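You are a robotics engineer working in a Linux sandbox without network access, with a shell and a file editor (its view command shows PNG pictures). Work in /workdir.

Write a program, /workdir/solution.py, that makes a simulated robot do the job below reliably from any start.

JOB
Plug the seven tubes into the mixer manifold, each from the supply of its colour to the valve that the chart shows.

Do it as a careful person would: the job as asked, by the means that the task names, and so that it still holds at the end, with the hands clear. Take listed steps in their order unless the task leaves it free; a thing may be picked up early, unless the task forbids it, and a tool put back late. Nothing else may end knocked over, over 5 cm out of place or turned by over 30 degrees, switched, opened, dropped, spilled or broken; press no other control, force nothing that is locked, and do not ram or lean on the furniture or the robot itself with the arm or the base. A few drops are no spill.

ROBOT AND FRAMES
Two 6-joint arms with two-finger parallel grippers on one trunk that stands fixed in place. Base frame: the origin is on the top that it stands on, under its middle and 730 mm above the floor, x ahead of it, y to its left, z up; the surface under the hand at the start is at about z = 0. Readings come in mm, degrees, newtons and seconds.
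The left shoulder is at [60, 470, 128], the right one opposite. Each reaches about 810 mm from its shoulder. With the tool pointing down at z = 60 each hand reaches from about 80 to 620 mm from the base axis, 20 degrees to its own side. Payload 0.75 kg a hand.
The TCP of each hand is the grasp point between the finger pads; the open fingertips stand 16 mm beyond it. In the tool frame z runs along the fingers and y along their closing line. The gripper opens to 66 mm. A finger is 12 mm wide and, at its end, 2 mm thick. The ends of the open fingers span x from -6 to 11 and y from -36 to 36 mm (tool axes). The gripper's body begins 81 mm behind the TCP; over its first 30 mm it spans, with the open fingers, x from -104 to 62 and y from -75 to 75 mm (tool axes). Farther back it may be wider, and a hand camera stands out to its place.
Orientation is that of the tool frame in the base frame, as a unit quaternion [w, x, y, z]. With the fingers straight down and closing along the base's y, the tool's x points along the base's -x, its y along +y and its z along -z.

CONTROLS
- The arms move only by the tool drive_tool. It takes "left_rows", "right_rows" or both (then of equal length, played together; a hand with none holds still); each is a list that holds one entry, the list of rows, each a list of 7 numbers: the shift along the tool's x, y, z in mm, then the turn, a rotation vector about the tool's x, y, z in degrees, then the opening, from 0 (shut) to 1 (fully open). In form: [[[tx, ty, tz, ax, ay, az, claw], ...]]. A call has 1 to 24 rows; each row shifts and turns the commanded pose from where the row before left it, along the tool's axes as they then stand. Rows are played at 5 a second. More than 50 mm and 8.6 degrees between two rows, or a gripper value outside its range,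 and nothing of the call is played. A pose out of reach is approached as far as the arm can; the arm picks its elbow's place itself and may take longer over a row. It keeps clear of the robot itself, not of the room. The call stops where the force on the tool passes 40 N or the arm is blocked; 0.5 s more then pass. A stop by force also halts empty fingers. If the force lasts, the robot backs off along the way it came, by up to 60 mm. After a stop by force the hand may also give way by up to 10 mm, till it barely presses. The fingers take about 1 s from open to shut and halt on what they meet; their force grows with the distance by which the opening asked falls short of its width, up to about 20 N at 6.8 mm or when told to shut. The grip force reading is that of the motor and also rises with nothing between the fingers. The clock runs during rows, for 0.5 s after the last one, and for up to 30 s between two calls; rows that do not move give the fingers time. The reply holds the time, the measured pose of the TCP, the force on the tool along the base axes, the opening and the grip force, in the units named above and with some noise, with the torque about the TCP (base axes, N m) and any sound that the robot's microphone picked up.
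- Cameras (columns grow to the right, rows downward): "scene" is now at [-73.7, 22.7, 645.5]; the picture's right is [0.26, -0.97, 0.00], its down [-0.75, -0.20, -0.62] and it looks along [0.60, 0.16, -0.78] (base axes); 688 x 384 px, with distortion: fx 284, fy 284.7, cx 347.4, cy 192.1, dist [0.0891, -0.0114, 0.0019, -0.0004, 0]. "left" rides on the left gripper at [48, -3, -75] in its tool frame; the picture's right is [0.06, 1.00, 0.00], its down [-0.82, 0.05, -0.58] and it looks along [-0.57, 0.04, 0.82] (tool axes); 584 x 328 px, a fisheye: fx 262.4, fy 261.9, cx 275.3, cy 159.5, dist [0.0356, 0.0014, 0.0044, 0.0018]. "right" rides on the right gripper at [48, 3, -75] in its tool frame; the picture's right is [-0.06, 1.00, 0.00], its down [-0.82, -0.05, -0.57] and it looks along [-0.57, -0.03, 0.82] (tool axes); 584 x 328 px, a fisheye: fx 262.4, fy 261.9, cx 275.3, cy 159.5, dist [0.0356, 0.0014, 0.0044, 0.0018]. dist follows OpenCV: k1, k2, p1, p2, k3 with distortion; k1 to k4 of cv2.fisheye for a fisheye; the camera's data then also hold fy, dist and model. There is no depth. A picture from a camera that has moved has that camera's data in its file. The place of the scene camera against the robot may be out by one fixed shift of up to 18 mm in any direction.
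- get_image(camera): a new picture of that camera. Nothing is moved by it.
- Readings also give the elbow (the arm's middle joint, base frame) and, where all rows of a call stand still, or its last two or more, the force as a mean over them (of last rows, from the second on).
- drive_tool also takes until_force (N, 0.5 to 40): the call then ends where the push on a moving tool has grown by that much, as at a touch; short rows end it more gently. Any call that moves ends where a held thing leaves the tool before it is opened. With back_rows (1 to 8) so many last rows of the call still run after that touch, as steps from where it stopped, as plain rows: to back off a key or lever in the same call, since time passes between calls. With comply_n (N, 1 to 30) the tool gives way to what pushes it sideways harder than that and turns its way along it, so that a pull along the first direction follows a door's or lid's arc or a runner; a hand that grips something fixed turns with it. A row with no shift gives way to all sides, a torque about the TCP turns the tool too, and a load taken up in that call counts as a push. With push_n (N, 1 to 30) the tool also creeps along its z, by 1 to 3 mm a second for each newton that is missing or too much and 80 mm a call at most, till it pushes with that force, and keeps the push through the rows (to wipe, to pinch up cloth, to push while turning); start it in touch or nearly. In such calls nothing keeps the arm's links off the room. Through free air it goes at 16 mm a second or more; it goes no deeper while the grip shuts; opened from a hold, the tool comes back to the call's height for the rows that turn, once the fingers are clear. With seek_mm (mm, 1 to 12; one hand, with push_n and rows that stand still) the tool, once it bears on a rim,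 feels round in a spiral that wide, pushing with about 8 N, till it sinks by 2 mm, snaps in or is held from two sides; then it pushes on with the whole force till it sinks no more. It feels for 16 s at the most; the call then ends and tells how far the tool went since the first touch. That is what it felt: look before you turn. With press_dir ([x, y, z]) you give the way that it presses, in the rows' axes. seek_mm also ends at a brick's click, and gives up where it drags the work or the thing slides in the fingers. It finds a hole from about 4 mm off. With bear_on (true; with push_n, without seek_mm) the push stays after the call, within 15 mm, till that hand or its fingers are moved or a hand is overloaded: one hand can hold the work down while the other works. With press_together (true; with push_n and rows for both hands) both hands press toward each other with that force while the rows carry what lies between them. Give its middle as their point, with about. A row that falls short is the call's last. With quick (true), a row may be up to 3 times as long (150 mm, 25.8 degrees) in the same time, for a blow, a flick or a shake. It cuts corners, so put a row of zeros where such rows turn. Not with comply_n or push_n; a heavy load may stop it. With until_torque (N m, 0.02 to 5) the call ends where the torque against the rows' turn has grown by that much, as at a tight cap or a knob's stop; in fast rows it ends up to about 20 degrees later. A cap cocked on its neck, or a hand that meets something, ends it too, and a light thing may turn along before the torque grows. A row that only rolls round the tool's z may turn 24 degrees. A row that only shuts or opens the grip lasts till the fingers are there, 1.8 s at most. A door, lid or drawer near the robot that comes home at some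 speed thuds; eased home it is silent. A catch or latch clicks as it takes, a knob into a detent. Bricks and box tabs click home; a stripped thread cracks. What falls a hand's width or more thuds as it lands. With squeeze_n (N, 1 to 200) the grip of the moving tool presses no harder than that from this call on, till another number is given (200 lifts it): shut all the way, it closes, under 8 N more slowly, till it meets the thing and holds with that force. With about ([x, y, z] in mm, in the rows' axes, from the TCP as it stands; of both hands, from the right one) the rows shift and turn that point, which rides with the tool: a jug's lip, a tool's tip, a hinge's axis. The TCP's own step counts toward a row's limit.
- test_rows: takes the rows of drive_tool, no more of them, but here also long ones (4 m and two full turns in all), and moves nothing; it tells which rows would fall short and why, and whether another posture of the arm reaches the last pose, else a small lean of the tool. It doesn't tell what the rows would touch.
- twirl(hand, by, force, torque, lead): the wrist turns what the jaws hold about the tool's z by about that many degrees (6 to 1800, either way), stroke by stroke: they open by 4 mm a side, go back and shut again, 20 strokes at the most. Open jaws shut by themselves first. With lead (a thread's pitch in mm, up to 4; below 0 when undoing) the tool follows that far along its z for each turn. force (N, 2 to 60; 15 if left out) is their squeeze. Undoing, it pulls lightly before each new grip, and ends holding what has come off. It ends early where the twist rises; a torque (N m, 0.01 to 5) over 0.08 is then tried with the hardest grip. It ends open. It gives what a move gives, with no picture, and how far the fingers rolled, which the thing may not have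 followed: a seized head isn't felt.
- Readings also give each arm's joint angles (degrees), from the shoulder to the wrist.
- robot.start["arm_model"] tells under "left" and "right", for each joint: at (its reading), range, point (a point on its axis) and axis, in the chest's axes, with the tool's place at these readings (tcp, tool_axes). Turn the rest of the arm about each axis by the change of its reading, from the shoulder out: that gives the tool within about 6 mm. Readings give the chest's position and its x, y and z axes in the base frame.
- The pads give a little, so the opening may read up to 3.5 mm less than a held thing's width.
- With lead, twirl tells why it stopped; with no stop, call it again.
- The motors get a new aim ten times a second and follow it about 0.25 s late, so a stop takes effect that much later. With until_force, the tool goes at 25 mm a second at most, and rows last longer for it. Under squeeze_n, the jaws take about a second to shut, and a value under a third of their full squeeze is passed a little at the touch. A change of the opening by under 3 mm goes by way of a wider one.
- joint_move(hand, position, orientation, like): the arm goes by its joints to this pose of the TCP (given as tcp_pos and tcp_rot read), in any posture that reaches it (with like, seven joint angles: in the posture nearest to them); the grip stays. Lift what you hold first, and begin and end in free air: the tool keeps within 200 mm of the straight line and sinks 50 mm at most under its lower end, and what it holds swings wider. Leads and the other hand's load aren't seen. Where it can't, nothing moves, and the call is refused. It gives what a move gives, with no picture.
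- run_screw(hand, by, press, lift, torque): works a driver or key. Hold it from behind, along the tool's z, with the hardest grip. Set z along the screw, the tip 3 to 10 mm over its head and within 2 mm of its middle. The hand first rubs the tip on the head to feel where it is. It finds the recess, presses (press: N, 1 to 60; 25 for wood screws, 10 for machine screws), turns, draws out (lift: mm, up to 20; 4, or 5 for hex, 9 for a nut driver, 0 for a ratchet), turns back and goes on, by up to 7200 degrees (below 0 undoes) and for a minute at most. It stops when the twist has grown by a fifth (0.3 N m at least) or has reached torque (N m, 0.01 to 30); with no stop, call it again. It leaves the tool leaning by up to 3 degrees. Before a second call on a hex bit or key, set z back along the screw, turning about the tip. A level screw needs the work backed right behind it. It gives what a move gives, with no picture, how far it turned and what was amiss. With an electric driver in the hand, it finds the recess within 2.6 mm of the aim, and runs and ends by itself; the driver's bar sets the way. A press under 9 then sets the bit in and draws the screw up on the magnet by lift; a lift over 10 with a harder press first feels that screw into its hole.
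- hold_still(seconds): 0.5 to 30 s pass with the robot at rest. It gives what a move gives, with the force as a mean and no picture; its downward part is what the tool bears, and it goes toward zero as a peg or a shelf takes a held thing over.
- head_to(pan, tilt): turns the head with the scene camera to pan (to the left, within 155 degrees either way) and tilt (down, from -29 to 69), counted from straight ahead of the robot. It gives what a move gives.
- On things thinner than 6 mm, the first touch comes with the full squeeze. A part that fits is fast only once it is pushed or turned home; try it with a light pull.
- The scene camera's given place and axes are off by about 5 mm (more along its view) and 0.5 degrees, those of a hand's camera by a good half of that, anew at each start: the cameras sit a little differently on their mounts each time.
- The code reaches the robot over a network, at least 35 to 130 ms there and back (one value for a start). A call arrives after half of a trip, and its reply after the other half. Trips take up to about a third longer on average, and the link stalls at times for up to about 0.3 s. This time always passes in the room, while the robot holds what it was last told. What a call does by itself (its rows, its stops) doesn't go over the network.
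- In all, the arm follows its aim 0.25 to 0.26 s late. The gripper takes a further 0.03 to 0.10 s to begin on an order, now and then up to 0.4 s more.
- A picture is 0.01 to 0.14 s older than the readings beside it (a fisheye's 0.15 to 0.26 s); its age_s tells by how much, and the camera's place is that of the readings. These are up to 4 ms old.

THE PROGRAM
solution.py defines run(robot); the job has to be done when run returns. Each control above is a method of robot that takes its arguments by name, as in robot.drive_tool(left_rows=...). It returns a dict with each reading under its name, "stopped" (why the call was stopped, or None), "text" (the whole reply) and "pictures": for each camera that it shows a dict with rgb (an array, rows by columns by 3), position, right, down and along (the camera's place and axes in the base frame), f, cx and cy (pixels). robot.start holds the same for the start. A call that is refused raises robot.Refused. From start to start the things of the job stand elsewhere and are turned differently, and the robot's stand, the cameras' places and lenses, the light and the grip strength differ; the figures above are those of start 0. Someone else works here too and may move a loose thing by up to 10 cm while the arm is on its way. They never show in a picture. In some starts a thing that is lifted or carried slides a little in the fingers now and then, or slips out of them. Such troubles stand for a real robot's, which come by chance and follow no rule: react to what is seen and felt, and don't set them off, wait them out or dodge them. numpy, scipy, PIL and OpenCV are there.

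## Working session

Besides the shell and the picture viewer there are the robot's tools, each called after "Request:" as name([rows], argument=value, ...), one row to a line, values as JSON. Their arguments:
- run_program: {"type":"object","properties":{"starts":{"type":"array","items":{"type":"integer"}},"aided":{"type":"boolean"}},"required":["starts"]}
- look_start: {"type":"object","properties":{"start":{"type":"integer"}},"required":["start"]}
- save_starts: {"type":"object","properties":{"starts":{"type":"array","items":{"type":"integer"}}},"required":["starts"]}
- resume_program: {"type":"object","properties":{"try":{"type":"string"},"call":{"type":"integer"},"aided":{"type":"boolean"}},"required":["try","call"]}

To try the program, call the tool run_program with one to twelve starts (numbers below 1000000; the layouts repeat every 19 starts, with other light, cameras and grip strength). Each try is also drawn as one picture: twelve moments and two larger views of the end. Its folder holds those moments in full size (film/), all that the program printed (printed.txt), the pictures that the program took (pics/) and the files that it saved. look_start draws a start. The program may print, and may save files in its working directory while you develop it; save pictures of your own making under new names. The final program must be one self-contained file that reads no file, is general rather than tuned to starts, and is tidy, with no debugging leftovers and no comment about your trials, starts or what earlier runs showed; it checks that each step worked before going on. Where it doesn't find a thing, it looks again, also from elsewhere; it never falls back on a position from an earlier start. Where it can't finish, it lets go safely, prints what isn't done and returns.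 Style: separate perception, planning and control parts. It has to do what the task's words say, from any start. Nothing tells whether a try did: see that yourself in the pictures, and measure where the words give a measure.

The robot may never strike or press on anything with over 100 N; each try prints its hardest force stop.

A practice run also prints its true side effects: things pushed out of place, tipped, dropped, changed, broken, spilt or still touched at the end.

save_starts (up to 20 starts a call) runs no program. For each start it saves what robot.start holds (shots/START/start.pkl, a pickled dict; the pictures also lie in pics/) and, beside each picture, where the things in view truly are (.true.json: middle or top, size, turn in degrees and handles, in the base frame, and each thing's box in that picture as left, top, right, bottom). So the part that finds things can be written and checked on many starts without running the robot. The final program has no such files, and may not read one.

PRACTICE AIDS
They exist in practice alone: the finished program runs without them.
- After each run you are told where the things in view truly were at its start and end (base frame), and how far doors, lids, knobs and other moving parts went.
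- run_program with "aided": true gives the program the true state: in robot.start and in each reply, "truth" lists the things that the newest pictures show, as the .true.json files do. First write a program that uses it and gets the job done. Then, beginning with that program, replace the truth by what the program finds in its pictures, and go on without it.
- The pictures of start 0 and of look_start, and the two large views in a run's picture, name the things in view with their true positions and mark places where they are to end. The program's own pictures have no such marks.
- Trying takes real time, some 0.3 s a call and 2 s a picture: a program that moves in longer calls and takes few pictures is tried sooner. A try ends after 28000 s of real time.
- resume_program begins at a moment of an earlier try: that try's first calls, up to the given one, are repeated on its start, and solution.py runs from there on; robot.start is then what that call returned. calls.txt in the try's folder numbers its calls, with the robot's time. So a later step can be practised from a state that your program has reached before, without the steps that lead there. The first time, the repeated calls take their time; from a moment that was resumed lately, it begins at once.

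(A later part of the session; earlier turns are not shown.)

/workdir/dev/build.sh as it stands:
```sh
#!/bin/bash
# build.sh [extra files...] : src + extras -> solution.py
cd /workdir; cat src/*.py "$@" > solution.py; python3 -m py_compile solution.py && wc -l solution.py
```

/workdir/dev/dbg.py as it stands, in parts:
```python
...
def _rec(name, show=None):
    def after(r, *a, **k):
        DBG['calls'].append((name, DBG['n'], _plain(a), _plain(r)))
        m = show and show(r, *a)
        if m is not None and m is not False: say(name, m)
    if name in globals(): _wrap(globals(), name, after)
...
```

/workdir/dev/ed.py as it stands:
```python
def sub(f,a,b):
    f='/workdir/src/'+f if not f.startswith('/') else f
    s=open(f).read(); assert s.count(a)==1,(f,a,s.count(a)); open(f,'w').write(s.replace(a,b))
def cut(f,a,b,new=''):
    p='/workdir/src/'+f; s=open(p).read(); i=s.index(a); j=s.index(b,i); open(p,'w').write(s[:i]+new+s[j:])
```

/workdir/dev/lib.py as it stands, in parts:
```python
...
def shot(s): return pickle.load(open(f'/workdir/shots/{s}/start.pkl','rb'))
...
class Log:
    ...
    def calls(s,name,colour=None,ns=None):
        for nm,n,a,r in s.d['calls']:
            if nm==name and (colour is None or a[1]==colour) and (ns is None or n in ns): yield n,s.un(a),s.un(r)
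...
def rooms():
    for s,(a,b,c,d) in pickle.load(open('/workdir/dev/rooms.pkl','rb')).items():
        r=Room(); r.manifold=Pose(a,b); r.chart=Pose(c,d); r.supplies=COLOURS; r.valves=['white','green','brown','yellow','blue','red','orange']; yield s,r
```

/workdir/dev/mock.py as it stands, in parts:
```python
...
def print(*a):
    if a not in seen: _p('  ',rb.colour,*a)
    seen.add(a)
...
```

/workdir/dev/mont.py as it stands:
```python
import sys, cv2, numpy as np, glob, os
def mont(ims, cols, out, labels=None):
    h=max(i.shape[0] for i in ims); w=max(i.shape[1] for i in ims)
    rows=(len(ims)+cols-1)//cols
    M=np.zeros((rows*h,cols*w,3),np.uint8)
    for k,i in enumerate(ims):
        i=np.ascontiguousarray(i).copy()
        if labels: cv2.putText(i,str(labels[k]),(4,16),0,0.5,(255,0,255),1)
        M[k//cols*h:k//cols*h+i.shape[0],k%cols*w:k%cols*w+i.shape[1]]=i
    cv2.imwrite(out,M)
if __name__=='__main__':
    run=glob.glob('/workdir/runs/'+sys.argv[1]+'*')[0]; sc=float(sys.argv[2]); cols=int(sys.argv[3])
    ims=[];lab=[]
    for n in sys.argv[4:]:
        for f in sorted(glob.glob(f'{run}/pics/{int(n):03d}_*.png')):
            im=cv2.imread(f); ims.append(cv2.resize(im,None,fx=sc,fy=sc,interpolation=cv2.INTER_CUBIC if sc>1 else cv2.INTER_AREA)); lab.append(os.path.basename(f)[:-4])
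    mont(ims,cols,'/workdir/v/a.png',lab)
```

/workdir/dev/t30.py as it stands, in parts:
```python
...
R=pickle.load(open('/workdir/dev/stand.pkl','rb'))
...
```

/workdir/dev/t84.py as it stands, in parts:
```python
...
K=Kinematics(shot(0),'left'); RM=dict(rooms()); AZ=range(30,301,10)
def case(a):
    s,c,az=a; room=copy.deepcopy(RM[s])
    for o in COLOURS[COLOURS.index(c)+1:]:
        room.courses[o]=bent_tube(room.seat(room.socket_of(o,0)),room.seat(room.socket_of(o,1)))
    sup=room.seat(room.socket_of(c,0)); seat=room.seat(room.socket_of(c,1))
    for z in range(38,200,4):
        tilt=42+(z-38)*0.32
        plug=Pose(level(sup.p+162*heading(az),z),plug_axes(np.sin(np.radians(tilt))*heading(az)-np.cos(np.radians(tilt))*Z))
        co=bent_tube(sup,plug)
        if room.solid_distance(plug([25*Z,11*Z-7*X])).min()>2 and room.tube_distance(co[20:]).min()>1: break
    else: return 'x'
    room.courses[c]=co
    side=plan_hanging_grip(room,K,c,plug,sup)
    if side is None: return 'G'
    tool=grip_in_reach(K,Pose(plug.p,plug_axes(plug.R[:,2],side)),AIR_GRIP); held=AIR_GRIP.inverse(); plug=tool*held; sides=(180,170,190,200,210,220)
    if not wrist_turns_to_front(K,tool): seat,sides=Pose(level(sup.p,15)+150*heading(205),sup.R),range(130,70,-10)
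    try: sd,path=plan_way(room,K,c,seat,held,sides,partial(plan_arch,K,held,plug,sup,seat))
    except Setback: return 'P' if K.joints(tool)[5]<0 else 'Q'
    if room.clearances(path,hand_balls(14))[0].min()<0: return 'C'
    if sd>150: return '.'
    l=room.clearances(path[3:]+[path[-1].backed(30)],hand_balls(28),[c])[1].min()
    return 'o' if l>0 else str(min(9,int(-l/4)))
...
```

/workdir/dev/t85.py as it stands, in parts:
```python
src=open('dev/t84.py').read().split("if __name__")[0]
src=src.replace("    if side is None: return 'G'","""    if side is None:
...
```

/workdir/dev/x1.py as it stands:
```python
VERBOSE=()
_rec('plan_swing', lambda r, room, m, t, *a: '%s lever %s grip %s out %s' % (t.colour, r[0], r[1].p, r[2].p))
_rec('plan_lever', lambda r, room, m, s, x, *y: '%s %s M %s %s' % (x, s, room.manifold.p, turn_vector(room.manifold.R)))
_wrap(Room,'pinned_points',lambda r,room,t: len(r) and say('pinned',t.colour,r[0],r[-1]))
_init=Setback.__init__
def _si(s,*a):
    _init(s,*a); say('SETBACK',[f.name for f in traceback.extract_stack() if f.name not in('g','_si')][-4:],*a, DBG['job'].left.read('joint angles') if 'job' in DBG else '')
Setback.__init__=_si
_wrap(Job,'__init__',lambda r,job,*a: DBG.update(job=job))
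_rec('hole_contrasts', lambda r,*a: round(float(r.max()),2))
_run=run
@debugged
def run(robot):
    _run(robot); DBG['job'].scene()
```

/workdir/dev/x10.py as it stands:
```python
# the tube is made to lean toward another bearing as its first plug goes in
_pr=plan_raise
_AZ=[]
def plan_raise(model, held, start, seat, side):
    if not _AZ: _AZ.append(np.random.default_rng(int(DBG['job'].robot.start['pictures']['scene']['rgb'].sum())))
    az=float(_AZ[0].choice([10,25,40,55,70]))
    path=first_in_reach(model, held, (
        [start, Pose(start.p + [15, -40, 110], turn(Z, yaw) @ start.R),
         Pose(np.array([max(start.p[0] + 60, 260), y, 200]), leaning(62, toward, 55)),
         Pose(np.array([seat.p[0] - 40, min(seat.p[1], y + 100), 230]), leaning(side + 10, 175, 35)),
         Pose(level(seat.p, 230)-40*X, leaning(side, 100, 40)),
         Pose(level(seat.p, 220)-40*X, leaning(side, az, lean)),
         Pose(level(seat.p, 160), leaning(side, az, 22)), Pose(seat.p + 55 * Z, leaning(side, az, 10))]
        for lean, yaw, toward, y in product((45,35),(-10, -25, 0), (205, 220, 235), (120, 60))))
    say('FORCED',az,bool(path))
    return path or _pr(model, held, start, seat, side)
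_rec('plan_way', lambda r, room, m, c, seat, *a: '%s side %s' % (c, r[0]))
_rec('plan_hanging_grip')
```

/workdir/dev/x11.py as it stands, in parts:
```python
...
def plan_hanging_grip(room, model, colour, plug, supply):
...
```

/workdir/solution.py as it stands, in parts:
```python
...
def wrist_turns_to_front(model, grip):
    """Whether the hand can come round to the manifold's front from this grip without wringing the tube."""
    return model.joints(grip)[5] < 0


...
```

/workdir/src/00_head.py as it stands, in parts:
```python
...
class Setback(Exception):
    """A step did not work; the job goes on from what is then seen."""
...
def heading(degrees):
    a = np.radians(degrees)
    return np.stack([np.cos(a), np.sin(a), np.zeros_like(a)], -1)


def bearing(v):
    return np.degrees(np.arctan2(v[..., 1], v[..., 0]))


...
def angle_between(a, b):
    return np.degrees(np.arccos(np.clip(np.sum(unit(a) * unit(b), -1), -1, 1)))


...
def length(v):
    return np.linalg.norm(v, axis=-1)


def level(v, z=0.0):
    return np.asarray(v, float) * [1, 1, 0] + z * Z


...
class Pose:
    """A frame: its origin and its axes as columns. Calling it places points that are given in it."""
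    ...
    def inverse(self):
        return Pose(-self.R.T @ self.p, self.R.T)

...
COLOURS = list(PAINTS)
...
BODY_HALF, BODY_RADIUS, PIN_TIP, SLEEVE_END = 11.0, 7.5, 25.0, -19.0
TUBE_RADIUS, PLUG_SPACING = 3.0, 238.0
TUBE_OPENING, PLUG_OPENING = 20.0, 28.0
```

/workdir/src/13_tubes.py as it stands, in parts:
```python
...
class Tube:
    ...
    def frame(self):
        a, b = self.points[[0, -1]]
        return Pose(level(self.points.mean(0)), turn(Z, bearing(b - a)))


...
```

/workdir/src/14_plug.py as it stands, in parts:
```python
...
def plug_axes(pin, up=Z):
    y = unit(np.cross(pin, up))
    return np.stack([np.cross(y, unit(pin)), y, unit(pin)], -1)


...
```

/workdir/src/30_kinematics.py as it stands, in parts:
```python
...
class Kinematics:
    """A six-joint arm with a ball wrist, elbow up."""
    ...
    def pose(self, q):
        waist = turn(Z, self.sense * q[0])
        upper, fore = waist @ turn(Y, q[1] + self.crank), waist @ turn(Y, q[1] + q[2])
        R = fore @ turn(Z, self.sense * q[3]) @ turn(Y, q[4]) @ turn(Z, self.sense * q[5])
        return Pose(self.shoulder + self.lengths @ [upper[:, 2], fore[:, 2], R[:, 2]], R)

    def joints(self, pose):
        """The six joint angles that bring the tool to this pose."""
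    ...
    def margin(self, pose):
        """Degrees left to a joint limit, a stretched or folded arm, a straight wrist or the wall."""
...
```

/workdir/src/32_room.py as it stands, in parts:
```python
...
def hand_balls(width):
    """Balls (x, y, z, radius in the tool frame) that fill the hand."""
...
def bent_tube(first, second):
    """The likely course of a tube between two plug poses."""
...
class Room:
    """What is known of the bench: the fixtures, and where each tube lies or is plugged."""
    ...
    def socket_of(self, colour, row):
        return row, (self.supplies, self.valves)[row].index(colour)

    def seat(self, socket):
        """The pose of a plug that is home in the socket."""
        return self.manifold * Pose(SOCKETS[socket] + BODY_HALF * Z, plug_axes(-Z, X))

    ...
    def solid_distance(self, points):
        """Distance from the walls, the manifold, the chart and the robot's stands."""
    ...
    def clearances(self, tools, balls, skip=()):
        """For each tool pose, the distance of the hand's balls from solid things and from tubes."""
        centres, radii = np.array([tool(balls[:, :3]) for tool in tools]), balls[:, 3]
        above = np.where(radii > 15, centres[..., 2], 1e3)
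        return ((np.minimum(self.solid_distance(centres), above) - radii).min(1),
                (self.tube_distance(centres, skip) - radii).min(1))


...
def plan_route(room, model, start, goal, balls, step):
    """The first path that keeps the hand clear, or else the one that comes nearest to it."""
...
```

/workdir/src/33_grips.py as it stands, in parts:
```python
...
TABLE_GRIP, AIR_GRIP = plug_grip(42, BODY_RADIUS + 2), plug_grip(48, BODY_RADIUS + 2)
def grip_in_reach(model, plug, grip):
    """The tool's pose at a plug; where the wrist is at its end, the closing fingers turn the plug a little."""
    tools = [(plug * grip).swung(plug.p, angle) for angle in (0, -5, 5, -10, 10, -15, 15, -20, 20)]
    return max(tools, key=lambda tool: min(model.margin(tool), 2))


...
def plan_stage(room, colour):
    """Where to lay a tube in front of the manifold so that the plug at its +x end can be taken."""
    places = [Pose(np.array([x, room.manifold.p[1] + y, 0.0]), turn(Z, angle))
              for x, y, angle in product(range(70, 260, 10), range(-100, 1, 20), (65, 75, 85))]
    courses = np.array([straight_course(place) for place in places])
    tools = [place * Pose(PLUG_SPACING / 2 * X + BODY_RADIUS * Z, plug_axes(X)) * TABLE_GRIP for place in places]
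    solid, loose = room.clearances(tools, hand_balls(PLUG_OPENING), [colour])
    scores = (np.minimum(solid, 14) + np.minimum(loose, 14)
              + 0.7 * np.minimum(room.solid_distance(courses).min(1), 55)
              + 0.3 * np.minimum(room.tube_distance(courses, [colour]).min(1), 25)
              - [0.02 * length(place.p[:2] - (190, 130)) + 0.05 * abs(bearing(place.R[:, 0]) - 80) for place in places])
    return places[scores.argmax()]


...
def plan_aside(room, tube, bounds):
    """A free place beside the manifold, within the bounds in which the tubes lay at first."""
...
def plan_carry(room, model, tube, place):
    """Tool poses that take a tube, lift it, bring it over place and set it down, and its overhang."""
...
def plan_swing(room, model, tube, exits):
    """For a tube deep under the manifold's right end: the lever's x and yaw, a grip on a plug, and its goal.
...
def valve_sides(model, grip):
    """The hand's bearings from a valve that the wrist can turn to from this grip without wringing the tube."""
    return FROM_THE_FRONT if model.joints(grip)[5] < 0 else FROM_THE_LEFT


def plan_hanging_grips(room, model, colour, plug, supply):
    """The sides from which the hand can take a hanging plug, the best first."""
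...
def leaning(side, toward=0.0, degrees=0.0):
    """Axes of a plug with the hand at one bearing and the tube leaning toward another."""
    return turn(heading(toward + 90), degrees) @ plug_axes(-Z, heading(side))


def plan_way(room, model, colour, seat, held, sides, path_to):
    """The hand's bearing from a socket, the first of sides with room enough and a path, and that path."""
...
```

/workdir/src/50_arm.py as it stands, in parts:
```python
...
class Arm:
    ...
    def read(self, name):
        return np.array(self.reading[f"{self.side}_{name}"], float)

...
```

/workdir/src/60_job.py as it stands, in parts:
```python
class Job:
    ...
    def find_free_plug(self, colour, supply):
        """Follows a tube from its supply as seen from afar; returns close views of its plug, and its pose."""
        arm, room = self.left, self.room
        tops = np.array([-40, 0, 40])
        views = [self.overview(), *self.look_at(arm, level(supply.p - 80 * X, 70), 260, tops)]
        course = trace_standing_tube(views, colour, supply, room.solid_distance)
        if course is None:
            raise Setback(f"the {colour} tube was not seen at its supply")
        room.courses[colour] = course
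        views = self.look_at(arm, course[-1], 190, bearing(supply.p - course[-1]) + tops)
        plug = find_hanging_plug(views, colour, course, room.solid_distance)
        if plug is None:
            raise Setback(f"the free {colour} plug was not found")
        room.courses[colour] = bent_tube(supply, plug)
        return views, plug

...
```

```bash
cd /workdir && cat > dev/t107.py <<'E'
exec(open('dev/lib.py').read())
from multiprocessing import Pool
np.set_printoptions(precision=0,suppress=True)
OLD={}
for f in sorted(glob.glob('/workdir/keep/src_065/*.py')): exec(compile(open(f).read(),f,'exec'),OLD)
S=shot(0);KK={s:Kinematics(S,s) for s in('left','right')}; K=KK['left']; RM=dict(rooms())
NEWB=hand_balls; NEWS=Room.solid_distance
def both(f):
    global hand_balls
    r=[]
    for hand_balls,Room.solid_distance in ((OLD['hand_balls'],OLD['Room'].solid_distance),(NEWB,NEWS)):
        try: r.append(f())
        except Setback: r.append(None)
    return r
def one(d):
    L=Log(d[5:]); out=[]; room=next(L.calls('plan_carry'))[1][0]; n=ch=0
    pts=np.vstack(list(room.courses.values()))[:,:2]; bounds=pts.min(0)-30,pts.max(0)+30
    for side,k in KK.items():
      M=[m for m in L.d['moves'] if m[0]==side]
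      for a,b in zip(M,M[1:]):
        A,B=k.pose(a[4]),k.pose(b[4])
        if b[6].any() or length(A.p-B.p)<60 or 11<b[9]<17: continue
        n+=1
        o,p=both(lambda: plan_route(room,k,A,B,hand_balls(b[9]),30))
        if o and not p: out.append(('NOWAY',side,b[1],a[4],b[4]))
        elif o and len(p)!=len(o): ch+=1
    for n_,a,r in L.calls('plan_carry'):
        k=min(KK.values(),key=lambda k:length(k.shoulder-a[2].frame.p))
        o,p=both(lambda: plan_carry(a[0],k,*a[2:]))
        if not(o and p) or length(o[0][0].p-p[0][0].p)>20 or angle_between(o[0][0].R[:,2],p[0][0].R[:,2])>3: out.append(('carry',n_,a[2].colour,o and '%s %s'%(o[0][0].p,o[0][0].R[:,2]*10),p and '%s %s'%(p[0][0].p,p[0][0].R[:,2]*10)))
        o,p=both(lambda: plan_stage(a[0],a[2].colour))
        if not np.allclose(o.p,p.p): out.append(('stage',n_,o.p,p.p))
        if length(o.p-a[3].p)>60:
            o,p=both(lambda: plan_aside(a[0],a[2],bounds))
            if not np.allclose(o.p,p.p): out.append(('aside',n_,o.p,p.p))
    for n_,a,r in L.calls('plan_swing'):
        if len(a)<4: continue
        o,p=both(lambda: plan_swing(a[0],K,*a[2:]))
        if not(o and p) or not np.allclose(o[1].p,p[1].p): out.append(('swing',n_,a[2].colour,o and '%s %s'%(o[1].p,o[1].R[:,2]*10),p and '%s %s'%(p[1].p,p[1].R[:,2]*10), o and K.joints(o[1]), p and K.joints(p[1])))
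    for n_,a,r in L.calls('plan_hanging_grip'):
        o,p=both(lambda: plan_hanging_grips(a[0],K,*a[2:]))
        if not(o and p) or not np.allclose(o[0],p[0]):
            f=lambda s: s and K.joints(grip_in_reach(K,Pose(a[3].p,plug_axes(a[3].R[:,2],s[0])),AIR_GRIP))
            out.append(('grip',n_,a[2],'az %.0f'%(bearing(a[3].p-a[4].p)%360),f(o),f(p)))
    return d,n,ch,out
with Pool(os.cpu_count()) as P:
    for d,n,ch,out in P.imap(one,[d for d in sorted(glob.glob('runs/054*')+glob.glob('runs/06[2345]*')) if os.path.exists(d+'/log.pkl')]):
        print(d[5:],n,ch,flush=True)
        for o in out[:5]: print('    ',*o)
E
time timeout 500 python3 dev/t107.py
```

```text
054_start0 106 0
054_start1 146 0
     carry 379 green [323.  -7.  17.] [  0.   0. -10.] [302. -17.  17.] [  0.   0. -10.]
054_start11 236 0
054_start17 148 2
     carry 47 orange [523. 432.  22.] [  0.   0. -10.] [520. 429.  22.] [  2.   2. -10.]
     carry 76 brown [551. 452.  19.] [  3.  -1. -10.] [551. 448.  22.] [ 5.  1. -8.]
     carry 802 brown [478. 535.  17.] [  0.   0. -10.] [478. 531.  18.] [  0.   2. -10.]
054_start2 199 1
     stage 348 [160. 155.   0.] [150. 135.   0.]
     stage 376 [160. 155.   0.] [150. 135.   0.]
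     stage 419 [160. 156.   0.] [150. 136.   0.]
     stage 505 [160. 155.   0.] [150. 135.   0.]
     stage 591 [160. 155.   0.] [150. 155.   0.]
054_start5 239 1
     carry 83 red [367.  73.  39.] [  0.   0. -10.] [363.  72.  41.] [  2.   1. -10.]
     stage 174 [140. 155.   0.] [130. 155.   0.]
     carry 351 green [231.   0.  17.] [  0.   0. -10.] [227.  -0.  18.] [  3.   0. -10.]
     stage 351 [140. 155.   0.] [130. 155.   0.]
     carry 403 green [165. 121.  28.] [  2.   2. -10.] [165. 127.  29.] [  2.  -2. -10.]
054_start7 145 0
     carry 90 red [273. 165.  28.] [  2.  -1. -10.] [275. 169.  26.] [ 1. -3. -9.]
054_start9 217 0
     stage 41 [170. 129.   0.] [170. 149.   0.]
     stage 64 [170. 129.   0.] [170. 149.   0.]
     stage 206 [170. 129.   0.] [170. 149.   0.]
     stage 247 [170. 129.   0.] [170. 149.   0.]
     stage 275 [170. 129.   0.] [170. 149.   0.]
062_start205512 49 0
062_start7608 28 0
     stage 126 [190. 130.   0.] [180. 130.   0.]
     swing 81 green [444. 130.  20.] [-3.  0. -9.] [441. 133.  18.] [ -2.  -2. -10.] [  37.   52.   49.   12.   95. -100.] [  36.   40.   71.   15.   73. -108.]
062_start7627 28 0
     stage 135 [190. 129.   0.] [180. 129.   0.]
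     swing 83 green [440. 135.  20.] [-3. -0. -9.] [436. 132.  19.] [ -2.   2. -10.] [ 37.  50.  53.  12.  93. -99.] [ 42.  48.  56.  -1.  90. -94.]
062_start7646 29 0
     stage 130 [190. 129.   0.] [180. 129.   0.]
062_start7665 28 0
     stage 116 [190. 129.   0.] [180. 129.   0.]
062_start7684 28 0
     stage 125 [190. 131.   0.] [180. 131.   0.]
     swing 79 green [445. 131.  20.] [-3.  0. -9.] [443. 134.  18.] [ -2.  -2. -10.] [  37.   52.   49.   12.   95. -100.] [  36.   40.   71.   15.   73. -108.]
062_start7703 26 0
     stage 126 [190. 129.   0.] [180. 129.   0.]
062_start7722 39 0
     stage 130 [190. 129.   0.] [180. 129.   0.]
     stage 155 [190. 129.   0.] [180. 129.   0.]
063_start21 100 1
     carry 361 green [390.  -2.  17.] [  0.   0. -10.] [390.  -6.  18.] [ -0.   2. -10.]
063_start25 89 1
     carry 43 red [301. 530.  17.] [  0.   0. -10.] [305. 528.  17.] [ -2.   1. -10.]
063_start28 104 0
     stage 43 [170. 128.   0.] [170. 148.   0.]
     stage 144 [180. 147.   0.] [170. 147.   0.]
     stage 230 [180. 147.   0.] [170. 147.   0.]
     stage 329 [180. 147.   0.] [170. 147.   0.]
     stage 414 [180. 147.   0.] [170. 127.   0.]
063_start33 109 0
063_start57000 93 0
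063_start7608 126 0
     stage 150 [190. 130.   0.] [180. 130.   0.]
     carry 570 yellow [424. 528.  17.] [  0.   0. -10.] [420. 524.  18.] [ -0.   2. -10.]
064_start18 94 0
064_start24 104 1
     carry 311 green [237.   3.  17.] [  0.   0. -10.] [255.   2.  18.] [ -0.   2. -10.]
     stage 311 [140. 137.   0.] [130. 137.   0.]
     stage 479 [140. 136.   0.] [130. 136.   0.]
     carry 567 brown [207. 358.  18.] [ -2.  -1. -10.] [215. 362.  16.] [-5. -2. -9.]
     grip 645 brown az 156 [ 67.  20. 126. -16.  95. -60.] [ 72.  -5. 142. -21.  73. -90.]
064_start25 86 1
     carry 43 red [301. 531.  17.] [  0.   0. -10.] [305. 529.  17.] [ -2.   1. -10.]
064_start28 102 0
     stage 43 [170. 128.   0.] [170. 148.   0.]
     stage 322 [170. 128.   0.] [170. 148.   0.]
     stage 412 [170. 128.   0.] [170. 148.   0.]
     grip 658 brown az 132 [ 53.   7. 139. -46.  74. -89.] [  50.   -3.  143.  -46.   64. -105.]
064_start4 125 0
     grip 608 white az 134 [ 56.   9. 137. -43.  75. -87.] [  53.    0.  142.  -43.   66. -101.]
     grip 701 brown az 113 [ -6.  -8. 136.  10.  51. 102.] [ 43.   6. 149. -69.  65. -77.]
     grip 780 brown az 130 [-19. -17. 159.  65.  41.  43.] [ -9.   6. 128.  25.  72.  38.]
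     grip 936 brown az 142 [ 56.   3. 141. -48.  68. -44.] [ 58.  -4. 149. -56.  61. -49.]
064_start57000 97 0
065_start24 119 2
     stage 384 [140. 135.   0.] [130. 135.   0.]
     carry 500 yellow [340. 548.  18.] [  0.   2. -10.] [362. 547.  18.] [-2.  3. -9.]
     stage 607 [140. 135.   0.] [130. 135.   0.]
     carry 720 brown [211. 361.  18.] [ -2.  -1. -10.] [238. 372.  17.] [ -2.  -1. -10.]
     stage 720 [140. 135.   0.] [130. 135.   0.]
065_start25 138 1
     carry 43 red [300. 530.  17.] [  0.   0. -10.] [304. 529.  17.] [ -2.   1. -10.]
     grip 818 white az 170 [] []
065_start28 300 0
     stage 43 [170. 128.   0.] [170. 148.   0.]
     stage 172 [170. 128.   0.] [170. 148.   0.]
     stage 662 [180. 147.   0.] [170. 127.   0.]
     grip 722 white az 122 [ 56.   7. 141. -53.  67. -88.] [  52.   -2.  146.  -53.   57. -104.]
     grip 744 white az 111 [ 53.  12. 142. -64.  68. -74.] [ 50.   3. 147. -67.  57. -88.]
065_start57000 120 0
real	1m21.582s
user	2m36.759s
sys	0m1.385s
```

```bash
cd /workdir && python3 - <<'E'
exec(open('dev/ed.py').read())
sub('60_job.py','''        if plug is None:
            raise Setback(f"the free {colour} plug was not found")''','''        if plug is None or plug.p[2] > HIGHEST_HANG:
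            raise Setback(f"the free {colour} plug was not found")''')
sub('00_head.py','TUBE_RADIUS, PLUG_SPACING = 3.0, 238.0\n','TUBE_RADIUS, PLUG_SPACING, HIGHEST_HANG = 3.0, 238.0, 152.0\n')
s=open('dev/t84.py').read()
s=s.replace("side=plan_hanging_grip(room,K,c,plug,sup)\n    if side is None: return 'G'","side=plan_hanging_grips(room,K,c,plug,sup)\n    if not side: return 'G'\n    side=side[0]")
s=s.replace("sides=(180,170,190,200,210,220)","sides=valve_sides(K,tool)").replace("    if not wrist_turns_to_front(K,tool): seat,sides=Pose(level(sup.p,15)+150*heading(205),sup.R),range(130,70,-10)\n","")
open('dev/t84.py','w').write(s)
E
cat > dev/t109.py <<'E'
exec(open('dev/t107.py').read().split('def one')[0])
RM={}
for d in sorted(glob.glob('runs/0[3456]*')):
    s=int(d.split('start')[1])%19 if 'start' in d else None
    if s in RM or not os.path.exists(d+'/log.pkl'): continue
    try:
        r=next(Log(d[5:]).calls('plan_carry'))[1][0]; r.courses={}; r.plugged={}; r.socket_of('red',0); r.solid_distance(np.zeros(3)); RM[s]=r
    except Exception: pass
def one(s):
    room=RM[s]; out=[]
    for c in COLOURS[::-1]:
        def f():
            place=plan_stage(room,c); plug=place*Pose(PLUG_SPACING/2*X+BODY_RADIUS*Z,plug_axes(X)); tool=grip_in_reach(K,plug,TABLE_GRIP); held=TABLE_GRIP.inverse(); seat=room.seat(room.socket_of(c,0))
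            side,path=plan_way(room,K,c,seat,held,range(45,95,5),partial(plan_raise,K,held,tool*held,seat))
            end=Pose(seat.p,leaning(side))*held.inverse(); R=NEWB(14); R=R[R[:,2]==-93]
            return '%d,%d,%d/%d r%d,%d,%d m%d'%(*place.p[:2],bearing(place.R[:,0]),side,*[min(99,room.clearances(t,R)[0].min()) for t in ([tool],path,[end])],K.margin(tool))
        o,p=both(f)
        if c in('red','green','brown') or not p: out.append('%s: %s'%(c[:3],o)+('' if o==p else ' -> %s'%p))
        room.courses[c]=bent_tube(room.seat(room.socket_of(c,0)),room.seat(room.socket_of(c,1)))
    return s,out
with Pool(2) as P:
    for s,out in P.imap(one,sorted(RM)): print(s,' | '.join(out))
E
time python3 dev/t109.py; time python3 dev/t84.py
```

```text
0 red: 190,131,75/50 r44,56,36 m16 | gre: 190,131,75/45 r44,56,37 m16 | bro: 190,131,75/45 r44,56,40 m16
1 red: 190,122,85/45 r15,27,55 m10 | gre: 190,122,85/45 r15,27,55 m10 | bro: 190,122,85/45 r15,27,76 m10
2 red: 190,129,75/45 r44,56,42 m16 | gre: 190,129,75/45 r44,56,47 m16 | bro: 190,129,75/45 r44,56,52 m16
3 red: 190,131,75/45 r44,56,37 m16 | gre: 190,131,75/55 r44,56,29 m16 | bro: 190,131,75/60 r44,56,19 m16
4 red: 190,135,85/45 r39,47,36 m10 | gre: 190,135,85/45 r39,47,56 m10 | bro: 190,135,85/45 r39,47,77 m10
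5 red: 140,154,85/45 r11,24,55 m5 -> 120,134,85/45 r15,27,55 m3 | gre: 140,154,85/45 r11,24,55 m5 -> 120,134,85/45 r15,27,55 m3 | bro: 140,154,85/45 r11,24,56 m5 -> 120,134,85/45 r15,27,56 m3
6 red: 190,123,75/55 r44,56,28 m16 | gre: 190,123,75/60 r44,56,23 m16 | bro: 190,123,75/60 r44,56,14 m16
7 red: 190,124,75/45 r36,44,55 m16 | gre: 190,124,75/45 r36,44,55 m16 | bro: 190,124,75/45 r36,44,57 m16
8 red: 190,129,85/45 r9,21,57 m10 -> 180,129,85/45 r14,25,57 m9 | gre: 190,129,85/45 r9,21,57 m10 -> 180,129,85/45 r14,25,57 m9 | bro: 190,129,85/45 r9,21,55 m10 -> 180,129,85/45 r14,25,55 m9
9 red: 170,128,75/45 r12,24,56 m14 -> 170,128,85/45 r13,25,56 m8 | gre: 170,128,75/45 r12,24,56 m14 -> 170,128,85/45 r13,25,56 m8 | bro: 170,128,75/45 r12,24,69 m14 -> 170,128,85/45 r13,25,69 m8
10 red: 190,125,75/60 r41,48,18 m16 | gre: 190,125,75/55 r41,48,22 m16 | bro: 190,125,75/50 r41,48,27 m16
11 red: 190,135,75/45 r28,38,55 m16 | gre: 190,135,75/45 r28,38,55 m16 | bro: 190,135,75/45 r28,38,63 m16
12 red: 190,136,75/45 r44,55,51 m16 | gre: 190,136,75/45 r44,55,45 m16 | bro: 190,136,75/45 r44,55,38 m16
13 red: 190,133,75/45 r32,42,54 m16 | gre: 190,133,75/45 r32,42,55 m16 | bro: 190,133,75/45 r32,42,75 m16
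14 red: 190,123,85/45 r15,26,56 m10 | gre: 190,123,85/45 r15,26,56 m10 | bro: 190,123,85/45 r15,26,76 m10
15 red: 190,128,75/45 r38,46,55 m16 | gre: 190,128,75/45 r38,46,49 m16 | bro: 190,128,75/45 r38,46,44 m16
16 red: 190,126,85/45 r29,39,55 m10 | gre: 190,126,85/45 r29,39,55 m10 | bro: 190,126,85/45 r29,39,76 m10
17 red: 190,129,75/45 r44,56,41 m16 | gre: 190,129,75/55 r44,56,29 m16 | bro: 190,129,75/60 r44,56,17 m16
18 red: 190,139,85/45 r26,35,55 m10 | gre: 190,139,85/45 r26,35,55 m10 | bro: 190,139,85/45 r26,35,76 m10
          0000000111111111122222222223
          3456789012345678901234567890
brown     PPP.........................  PPP3333333..................  PGP.....................GGG.  PPP.........................  PPP.3.......................
white     PP........................GG  PPooooooo...................  PP.......................GGG  PPP.........................  PPP.........................
yellow    PP0........................G  P112022.....................  P..o.....................GGG  PPo.........................  PP2.........................
green     PPo.o....o..................  Po..o.o.o...................  P.......o...................  Poo....o....................  Poo.......o.................
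orange    ............................  11..0.......................  ....2.......................  P0.C........................  P23.........................
blue      ............................  2...o.......................  ....o.......................  Po.o........................  ............................
red       ............................  ....o............C..........  ....o.......................  P..o........................  ............................
real	0m11.622s
user	0m20.285s
sys	0m0.840s

real	0m47.295s
user	1m26.331s
sys	0m0.091s
```

```bash
cd /workdir && python3 - <<'E'
exec(open('dev/ed.py').read())
sub('33_grips.py','scores = (np.minimum(solid, 14) + np.minimum(loose, 14)','scores = (np.minimum(solid, 9) + np.minimum(loose, 14)')
E
python3 dev/t109.py | grep -E "^(1|5|8|9|14|11|16|18) "; cat > dev/x11.py <<'E'
# each free plug is first led far to the left and let go
E
sed -i "s/_rec('plan_hanging_grip')/_rec('plan_hanging_grips', lambda r, *a: len(r))/" dev/x10.py; cat > dev/x12.py <<'E'
_rec('plan_way', lambda r, room, m, c, seat, *a: '%s side %s' % (c, r[0]))
_rec('plan_hanging_grips', lambda r, *a: len(r))
E
grep -n "FORCED\|find_hanging_plug az" runs/063_start28/printed.txt runs/064_start24/printed.txt | cut -c1-100 | head -40
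```

```text
1 red: 190,122,85/45 r15,27,55 m10 | gre: 190,122,85/45 r15,27,55 m10 | bro: 190,122,85/45 r15,27,76 m10
5 red: 140,134,85/45 r12,24,55 m5 | gre: 140,134,85/45 r12,24,55 m5 -> 140,154,85/45 r11,24,55 m5 | bro: 140,134,85/45 r12,24,56 m5 -> 130,134,85/45 r12,24,56 m4
8 red: 190,129,85/45 r9,21,57 m10 | gre: 190,129,85/45 r9,21,57 m10 | bro: 190,129,85/45 r9,21,55 m10
9 red: 180,128,75/45 r11,23,56 m15 | gre: 180,128,75/45 r11,23,56 m15 -> 170,128,75/45 r12,24,56 m14 | bro: 180,128,75/45 r11,23,69 m15 -> 170,128,75/45 r12,24,69 m14
11 red: 190,135,75/45 r28,38,55 m16 | gre: 190,135,75/45 r28,38,55 m16 | bro: 190,135,75/45 r28,38,63 m16
14 red: 190,123,85/45 r15,26,56 m10 | gre: 190,123,85/45 r15,26,56 m10 | bro: 190,123,85/45 r15,26,76 m10
16 red: 190,126,85/45 r29,39,55 m10 | gre: 190,126,85/45 r29,39,55 m10 | bro: 190,126,85/45 r29,39,76 m10
18 red: 190,139,85/45 r26,35,55 m10 | gre: 190,139,85/45 r26,35,55 m10 | bro: 190,139,85/45 r26,35,76 m10
runs/063_start28/printed.txt:25:[71 121] FORCED 90.0 True
runs/063_start28/printed.txt:34:[113 174] find_hanging_plug az 159 dist 161 z 47 off [ 9.1 -1.7  1.4
runs/063_start28/printed.txt:49:[171 270] FORCED 120.0 True
runs/063_start28/printed.txt:56:[198 309] find_hanging_plug az 149 dist 167 z 37 off [-2.2 -2.  -7.2
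runs/063_start28/printed.txt:70:[253 390] FORCED 110.0 True
runs/063_start28/printed.txt:79:[295 447] find_hanging_plug az 135 dist 166 z 30 off [ 8.2 -2.9  3.2
runs/063_start28/printed.txt:92:[354 553] FORCED 100.0 True
runs/063_start28/printed.txt:99:[382 594] find_hanging_plug az 159 dist 168 z 41 off [-18.6  -2.1   
runs/063_start28/printed.txt:112:[440 678] FORCED 120.0 True
runs/063_start28/printed.txt:119:[468 718] find_hanging_plug az 141 dist 162 z 56 off [-6.9 -0.6 -3.
runs/063_start28/printed.txt:132:[525 814] FORCED 110.0 True
runs/063_start28/printed.txt:139:[556 863] find_hanging_plug az 137 dist 167 z 34 off [  0.3   5.4 -
runs/063_start28/printed.txt:152:[611 955] FORCED 110.0 True
runs/063_start28/printed.txt:159:[642 1003] find_hanging_plug az 138 dist 162 z 47 off [ 3.2  3.  -8
runs/064_start24/printed.txt:24:[70 127] FORCED 25.0 True
runs/064_start24/printed.txt:31:[98 171] find_hanging_plug az 147 dist 164 z 40 off [ -4.9   1.1 -11
runs/064_start24/printed.txt:46:[160 269] FORCED 10.0 True
runs/064_start24/printed.txt:53:[190 319] find_hanging_plug az 132 dist 166 z 33 off [-3.8  0.4  2.5
runs/064_start24/printed.txt:67:[248 415] FORCED 55.0 True
runs/064_start24/printed.txt:74:[278 458] find_hanging_plug az 155 dist 165 z 43 off [-24.8  10.8  -
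runs/064_start24/printed.txt:87:[335 547] FORCED 10.0 True
runs/064_start24/printed.txt:94:[365 601] find_hanging_plug az 132 dist 166 z 36 off [ 2.5 -4.8 -1.9
runs/064_start24/printed.txt:107:[420 692] FORCED 10.0 True
runs/064_start24/printed.txt:114:[448 736] find_hanging_plug az 149 dist 163 z 49 off [ 2.5  0.3 -5.
runs/064_start24/printed.txt:127:[508 832] FORCED 40.0 True
runs/064_start24/printed.txt:134:[536 876] find_hanging_plug az 151 dist 164 z 44 off [-1.2  4.9 -5.
runs/064_start24/printed.txt:147:[591 965] FORCED 55.0 True
runs/064_start24/printed.txt:161:[645 1042] find_hanging_plug az 156 dist 165 z 42 off [-1.9  0.1  0
runs/064_start24/printed.txt:182:[726 1156] find_hanging_plug az 167 dist 138 z 23 off [ 0.5 -0.8  5
```

```bash
cd /workdir && diff -r keep/src_065 src; ls runs | tail -3; awk 'length>120' src/*.py
```

```text
diff -r keep/src_065/00_head.py src/00_head.py
125a126
> ARM_STAND = np.array([60.0, 470.0, 0.0])
145c146
< TUBE_RADIUS, PLUG_SPACING = 3.0, 238.0
---
> TUBE_RADIUS, PLUG_SPACING, HIGHEST_HANG = 3.0, 238.0, 152.0
diff -r keep/src_065/32_room.py src/32_room.py
14,16c14,16
<     body = [(0, -28, -98, 30), (0, 28, -98, 30), (50, 0, -80, 16), (-82, 0, -108, 29), (-45, 0, -115, 24),
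<             (0, 0, -145, 36), (0, 0, -200, 42)]
<     return np.vstack([finger, finger * [1, -1, 1, 1], body])
---
>     half = np.vstack([finger, (0, 28, -98, 30), (-13, 60, -93, 23), (13, 60, -93, 23)])
>     middle = [(50, 0, -80, 16), (-82, 0, -108, 29), (-45, 0, -115, 24), (0, 0, -145, 36), (0, 0, -200, 42)]
>     return np.vstack([half, half * [1, -1, 1, 1], middle])
86a87
>         from_stand = np.abs(points) - ARM_STAND
92c93,94
<             box_distance(np.abs(points), (0, 365, -50), (165, 575, 80))]
---
>             box_distance(from_stand, -105, (105, 105, 20)),
>             np.maximum(length(from_stand[..., :2]) - 100, from_stand[..., 2] - 100)]
diff -r keep/src_065/33_grips.py src/33_grips.py
63c63
<     scores = (np.minimum(solid, 14) + np.minimum(loose, 14)
---
>     scores = (np.minimum(solid, 9) + np.minimum(loose, 14)
183,185c183
< def wrist_turns_to_front(model, grip):
<     """Whether the hand can come round to the manifold's front from this grip without wringing the tube."""
<     return model.joints(grip)[5] < 0
---
> FROM_THE_FRONT, FROM_THE_LEFT = (180, 170, 190, 200, 210, 220), (100, 90, 110, 80, 120, 130, 140)
188,189c186,192
< def plan_hanging_grip(room, model, colour, plug, supply):
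<     """The side from which the hand can best take a hanging plug; None if there is none."""
---
> def valve_sides(model, grip):
>     """The hand's bearings from a valve that the wrist can turn to from this grip without wringing the tube."""
>     return FROM_THE_FRONT if model.joints(grip)[5] < 0 else FROM_THE_LEFT
> 
> 
> def plan_hanging_grips(room, model, colour, plug, supply):
>     """The sides from which the hand can take a hanging plug, the best first."""
192,193c195
<         side = turn(pin, roll) @ (unit(level(plug.p - supply.p)) + Z)
<         axes = plug_axes(pin, side)
---
>         axes = plug_axes(pin, turn(pin, roll) @ (unit(level(plug.p - supply.p)) + Z))
202,203c204,205
<             options.append((wrist_turns_to_front(model, grip), room_left - cost, side))
<     return max(options, key=lambda option: option[:2])[2] if options else None
---
>             options.append((valve_sides(model, grip) != FROM_THE_FRONT, cost - room_left, axes[:, 0]))
>     return [side for *_, side in sorted(options, key=lambda option: option[:2])]
diff -r keep/src_065/60_job.py src/60_job.py
343,346c343
<         """Puts the free plug of a tube that stands in its supply into its valve.
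< 
<         A plug that hangs too far to the left for that is only led to the front, to be taken anew there.
<         """
---
>         """Puts the free plug of a tube that stands in its supply into its valve."""
350,351c347,348
<         side = plan_hanging_grip(room, arm.model, colour, plug, supply)
<         if side is None:
---
>         sides = plan_hanging_grips(room, arm.model, colour, plug, supply)
>         if not sides:
353c350
<         plug = self.hover(colour, views, plug, side, AIR_GRIP)
---
>         plug = self.hover(colour, views, plug, sides[self.setbacks // 2 % len(sides)], AIR_GRIP)
356,360c353,354
<             if direct := wrist_turns_to_front(arm.model, arm.goal):
<                 seat, sides = room.seat(socket), (180, 170, 190, 200, 210, 220)
<             else:
<                 seat, sides = Pose(level(supply.p, 15) + 150 * heading(205), supply.R), range(130, 70, -10)
<             side, path = plan_way(room, arm.model, colour, seat, held, sides,
---
>             seat = room.seat(socket)
>             side, path = plan_way(room, arm.model, colour, seat, held, valve_sides(arm.model, arm.goal),
364,365c358
<             if direct:
<                 self.insert(colour, held, socket, side)
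---
>             self.insert(colour, held, socket, side)
379c372
<         if plug is None:
---
>         if plug is None or plug.p[2] > HIGHEST_HANG:
065_start25
065_start28
065_start57000
```

```bash
cd /workdir && cp -r src keep/src_066 && bash dev/build.sh dev/dbg.py dev/x1.py dev/x10.py
```

```text
2068 solution.py
```

Request:
run_program(starts=[28,24,7608,7627,17,57000], aided=true)

```text
start 28: the program ran to its end; ended at 1097 s after 691 calls; force stops 0; side effects: none; picture: runs/066_start28/film.png
truly, at the start (base frame, mm): brown tube middle [268.0, 371.0, 5.0]; brown plug middle [147.0, 356.0, 7.0], turned 97.0 degrees; brown plug middle [389.0, 387.0, 7.0], turned 97.0 degrees; white tube middle [457.0, -84.0, 5.0]; white plug middle [335.0, -87.0, 7.0], turned 91.0 degrees; white plug middle [579.0, -81.0, 7.0], turned 91.0 degrees; yellow tube middle [333.0, 509.0, 5.0]; yellow plug middle [211.0, 511.0, 7.0], turned 89.0 degrees; yellow plug middle [455.0, 506.0, 7.0], turned 89.0 degrees; green tube middle [372.0, 9.0, 5.0]; green plug middle [250.0, 3.0, 7.0], turned 93.0 degrees; green plug middle [493.0, 15.0, 7.0], turned 93.0 degrees; orange tube middle [352.0, 402.0, 5.0]; orange plug middle [232.0, 421.0, 7.0], turned 81.0 degrees; orange plug middle [473.0, 384.0, 7.0], turned 81.0 degrees; blue tube middle [266.0, -49.0, 5.0]
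truly, at the end (base frame, mm): brown tube middle [354.0, 262.0, 106.0]; brown plug middle [309.0, 236.0, 41.0], turned 95.0 degrees; brown plug middle [399.0, 289.0, 41.0], turned -44.0 degrees; white tube middle [354.0, 280.0, 105.0]; white plug middle [389.0, 253.0, 40.0], turned -178.0 degrees; white plug middle [329.0, 309.0, 40.0], turned -76.0 degrees; yellow tube middle [342.0, 208.0, 106.0]; yellow plug middle [299.0, 199.0, 40.0], turned 138.0 degrees; yellow plug middle [379.0, 216.0, 40.0], turned -42.0 degrees; green tube middle [346.0, 224.0, 103.0]; green plug middle [369.0, 179.0, 40.0], turned -136.0 degrees; green plug middle [319.0, 272.0, 40.0], turned -109.0 degrees; orange tube middle [315.0, 116.0, 106.0]; orange plug middle [270.0, 89.0, 41.0], turned 95.0 degrees; orange plug middle [358.0, 142.0, 41.0], turned 47.0 degrees; blue tube middle [315.0, 134.0, 106.0]

start 24: the program ran to its end; ended at 1089 s after 693 calls; force stops 0; side effects: none; picture: runs/066_start24/film.png
truly, at the start (base frame, mm): brown tube middle [194.0, 357.0, 6.0]; brown plug middle [82.0, 309.0, 7.0], turned 115.0 degrees; brown plug middle [310.0, 397.0, 7.0], turned 109.0 degrees; white tube middle [284.0, -105.0, 5.0]; white plug middle [162.0, -110.0, 7.0], turned 92.0 degrees; white plug middle [406.0, -101.0, 7.0], turned 92.0 degrees; yellow tube middle [322.0, 554.0, 5.0]; yellow plug middle [201.0, 569.0, 7.0], turned 83.0 degrees; yellow plug middle [443.0, 539.0, 7.0], turned 83.0 degrees; green tube middle [238.0, 20.0, 5.0]; green plug middle [116.0, 35.0, 7.0], turned 83.0 degrees; green plug middle [359.0, 6.0, 7.0], turned 83.0 degrees; orange tube middle [206.0, 354.0, 9.0]; orange plug middle [84.0, 346.0, 8.0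], turned 95.0 degrees; orange plug middle [328.0, 357.0, 8.0], turned 90.0 degrees; blue tube middle [281.0, -41.0, 5.0]
truly, at the end (base frame, mm): brown tube middle [275.0, 254.0, 105.0]; brown plug middle [235.0, 220.0, 40.0], turned 94.0 degrees; brown plug middle [313.0, 288.0, 40.0], turned 2.0 degrees; white tube middle [271.0, 272.0, 106.0]; white plug middle [310.0, 251.0, 40.0], turned -180.0 degrees; white plug middle [241.0, 295.0, 41.0], turned -53.0 degrees; yellow tube middle [270.0, 199.0, 106.0]; yellow plug middle [231.0, 182.0, 40.0], turned 149.0 degrees; yellow plug middle [307.0, 213.0, 40.0], turned -45.0 degrees; green tube middle [273.0, 216.0, 103.0]; green plug middle [303.0, 175.0, 40.0], turned 47.0 degrees; green plug middle [238.0, 257.0, 40.0], turned 55.0 degrees; orange tube middle [261.0, 104.0, 105.0]; orange plug middle [222.0, 69.0, 40.0], turned 175.0 degrees; orange plug middle [299.0, 137.0, 40.0], turned -43.0 degrees; blue tube middle [257.0, 123.0, 106.0]

start 7608: the program ran to its end; ended at 1789 s after 1145 calls; force stops 0; side effects: none; picture: runs/066_start7608/film.png
truly, at the start (base frame, mm): brown tube middle [220.0, 338.0, 6.0]; brown plug middle [109.0, 288.0, 7.0], turned 114.0 degrees; brown plug middle [331.0, 388.0, 8.0], turned 115.0 degrees; white tube middle [267.0, -118.0, 6.0]; white plug middle [160.0, -176.0, 7.0], turned 118.0 degrees; white plug middle [374.0, -58.0, 8.0], turned 120.0 degrees; yellow tube middle [409.0, 530.0, 5.0]; yellow plug middle [287.0, 522.0, 7.0], turned 94.0 degrees; yellow plug middle [531.0, 538.0, 7.0], turned 94.0 degrees; green tube middle [329.0, 115.0, 6.0]; green plug middle [207.0, 115.0, 21.0], turned 89.0 degrees; green plug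 middle [453.0, 115.0, 18.0], turned 94.0 degrees; orange tube middle [315.0, 374.0, 5.0]; orange plug middle [193.0, 379.0, 7.0], turned 88.0 degrees; orange plug middle [437.0, 369.0, 7.0], turned 88.0 degrees; blue tube middle [331.0, -79.0, 5.0]
truly, at the end (base frame, mm): brown tube middle [341.0, 277.0, 98.0]; brown plug middle [297.0, 234.0, 40.0], turned 91.0 degrees; brown plug middle [373.0, 308.0, 41.0], turned -35.0 degrees; white tube middle [346.0, 298.0, 94.0]; white plug middle [371.0, 269.0, 40.0], turned 178.0 degrees; white plug middle [300.0, 311.0, 40.0], turned -99.0 degrees; yellow tube middle [336.0, 217.0, 106.0]; yellow plug middle [295.0, 197.0, 41.0], turned 139.0 degrees; yellow plug middle [370.0, 231.0, 40.0], turned -40.0 degrees; green tube middle [345.0, 242.0, 84.0]; green plug middle [368.0, 194.0, 40.0], turned 133.0 degrees; green plug middle [298.0, 273.0, 40.0], turned 19.0 degrees; orange tube middle [330.0, 121.0, 105.0]; orange plug middle [291.0, 83.0, 40.0], turned 170.0 degrees; orange plug middle [366.0, 155.0, 40.0], turned -40.0 degrees; blue tube middle [325.0, 138.0, 105.0]

start 7627: the program ran to its end; ended at 1377 s after 828 calls; force stops 0; side effects: none; picture: runs/066_start7627/film.png
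truly, at the start (base frame, mm): brown tube middle [220.0, 338.0, 6.0]; brown plug middle [109.0, 288.0, 7.0], turned 114.0 degrees; brown plug middle [331.0, 388.0, 8.0], turned 115.0 degrees; white tube middle [267.0, -118.0, 6.0]; white plug middle [160.0, -176.0, 7.0], turned 118.0 degrees; white plug middle [374.0, -58.0, 8.0], turned 120.0 degrees; yellow tube middle [409.0, 530.0, 5.0]; yellow plug middle [287.0, 522.0, 7.0], turned 94.0 degrees; yellow plug middle [531.0, 538.0, 7.0], turned 94.0 degrees; green tube middle [329.0, 115.0, 6.0]; green plug middle [207.0, 115.0, 21.0], turned 89.0 degrees; green plug middle [453.0, 115.0, 18.0], turned 94.0 degrees; orange tube middle [315.0, 374.0, 5.0]; orange plug middle [193.0, 379.0, 7.0], turned 88.0 degrees; orange plug middle [437.0, 369.0, 7.0], turned 88.0 degrees; blue tube middle [331.0, -79.0, 5.0]
truly, at the end (base frame, mm): brown tube middle [338.0, 271.0, 104.0]; brown plug middle [297.0, 235.0, 41.0], turned 106.0 degrees; brown plug middle [372.0, 307.0, 40.0], turned -44.0 degrees; white tube middle [332.0, 290.0, 106.0]; white plug middle [371.0, 269.0, 40.0], turned 179.0 degrees; white plug middle [300.0, 310.0, 40.0], turned -94.0 degrees; yellow tube middle [334.0, 215.0, 106.0]; yellow plug middle [295.0, 196.0, 40.0], turned 139.0 degrees; yellow plug middle [369.0, 231.0, 41.0], turned -44.0 degrees; green tube middle [338.0, 233.0, 103.0]; green plug middle [367.0, 193.0, 40.0], turned 134.0 degrees; green plug middle [299.0, 272.0, 40.0], turned -2.0 degrees; orange tube middle [330.0, 121.0, 105.0]; orange plug middle [291.0, 83.0, 41.0], turned 166.0 degrees; orange plug middle [366.0, 155.0, 40.0], turned -42.0 degrees; blue tube middle [325.0, 138.0, 105.0]

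start 17: the program ran to its end; ended at 1138 s after 733 calls; force stops 0; side effects: none; picture: runs/066_start17/film.png
truly, at the start (base frame, mm): brown tube middle [525.0, 453.0, 7.0]; brown plug middle [407.0, 484.0, 8.0], turned 74.0 degrees; brown plug middle [644.0, 426.0, 7.0], turned 78.0 degrees; white tube middle [335.0, -122.0, 5.0]; white plug middle [218.0, -158.0, 7.0], turned 107.0 degrees; white plug middle [451.0, -86.0, 7.0], turned 107.0 degrees; yellow tube middle [299.0, 489.0, 5.0]; yellow plug middle [179.0, 468.0, 7.0], turned 100.0 degrees; yellow plug middle [420.0, 510.0, 7.0], turned 99.0 degrees; green tube middle [313.0, -11.0, 5.0]; green plug middle [191.0, -15.0, 7.0], turned 92.0 degrees; green plug middle [435.0, -7.0, 7.0], turned 92.0 degrees; orange tube middle [550.0, 445.0, 12.0]; orange plug middle [464.0, 358.0, 8.0], turned -135.0 degrees; orange plug middle [642.0, 523.0, 8.0], turned 40.0 degrees; blue tube middle [467.0, -63.0, 5.0]
truly, at the end (base frame, mm): brown tube middle [424.0, 264.0, 105.0]; brown plug middle [382.0, 229.0, 41.0], turned -163.0 degrees; brown plug middle [464.0, 294.0, 40.0], turned -35.0 degrees; white tube middle [421.0, 280.0, 105.0]; white plug middle [459.0, 257.0, 40.0], turned -165.0 degrees; white plug middle [393.0, 304.0, 40.0], turned -81.0 degrees; yellow tube middle [418.0, 207.0, 106.0]; yellow plug middle [377.0, 192.0, 40.0], turned 151.0 degrees; yellow plug middle [454.0, 219.0, 40.0], turned -35.0 degrees; green tube middle [421.0, 224.0, 103.0]; green plug middle [449.0, 181.0, 40.0], turned -171.0 degrees; green plug middle [387.0, 267.0, 40.0], turned -54.0 degrees; orange tube middle [403.0, 112.0, 105.0]; orange plug middle [362.0, 79.0,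 40.0], turned 173.0 degrees; orange plug middle [443.0, 143.0, 40.0], turned -38.0 degrees; blue tube middle [399.0, 130.0, 105.0]

start 57000: the program ran to its end; ended at 1100 s after 668 calls; force stops 0; side effects: none; picture: runs/066_start57000/film.png
truly, at the start (base frame, mm): brown tube middle [448.0, 405.0, 5.0]; brown plug middle [327.0, 399.0, 7.0], turned 94.0 degrees; brown plug middle [570.0, 409.0, 7.0], turned 91.0 degrees; white tube middle [261.0, -110.0, 5.0]; white plug middle [140.0, -128.0, 7.0], turned 98.0 degrees; white plug middle [382.0, -93.0, 7.0], turned 98.0 degrees; yellow tube middle [481.0, 481.0, 5.0]; yellow plug middle [359.0, 475.0, 7.0], turned 93.0 degrees; yellow plug middle [603.0, 487.0, 7.0], turned 93.0 degrees; green tube middle [349.0, -2.0, 5.0]; green plug middle [227.0, 1.0, 7.0], turned 89.0 degrees; green plug middle [471.0, -5.0, 7.0], turned 89.0 degrees; orange tube middle [366.0, 370.0, 5.0]; orange plug middle [244.0, 368.0, 7.0], turned 91.0 degrees; orange plug middle [488.0, 373.0, 7.0], turned 91.0 degrees; blue tube middle [369.0, -52.0, 5.0]
truly, at the end (base frame, mm): brown tube middle [402.0, 251.0, 105.0]; brown plug middle [366.0, 212.0, 40.0], turned 121.0 degrees; brown plug middle [436.0, 289.0, 41.0], turned -42.0 degrees; white tube middle [396.0, 269.0, 105.0]; white plug middle [437.0, 251.0, 40.0], turned -180.0 degrees; white plug middle [363.0, 287.0, 40.0], turned -33.0 degrees; yellow tube middle [405.0, 195.0, 106.0]; yellow plug middle [367.0, 173.0, 40.0], turned 169.0 degrees; yellow plug middle [438.0, 213.0, 40.0], turned -43.0 degrees; green tube middle [406.0, 212.0, 103.0]; green plug middle [439.0, 175.0, 40.0], turned -179.0 degrees; green plug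 middle [365.0, 250.0, 40.0], turned -124.0 degrees; orange tube middle [406.0, 100.0, 105.0]; orange plug middle [371.0, 60.0, 40.0], turned 170.0 degrees; orange plug middle [440.0, 137.0, 40.0], turned -41.0 degrees; blue tube middle [400.0, 116.0, 105.0]
```

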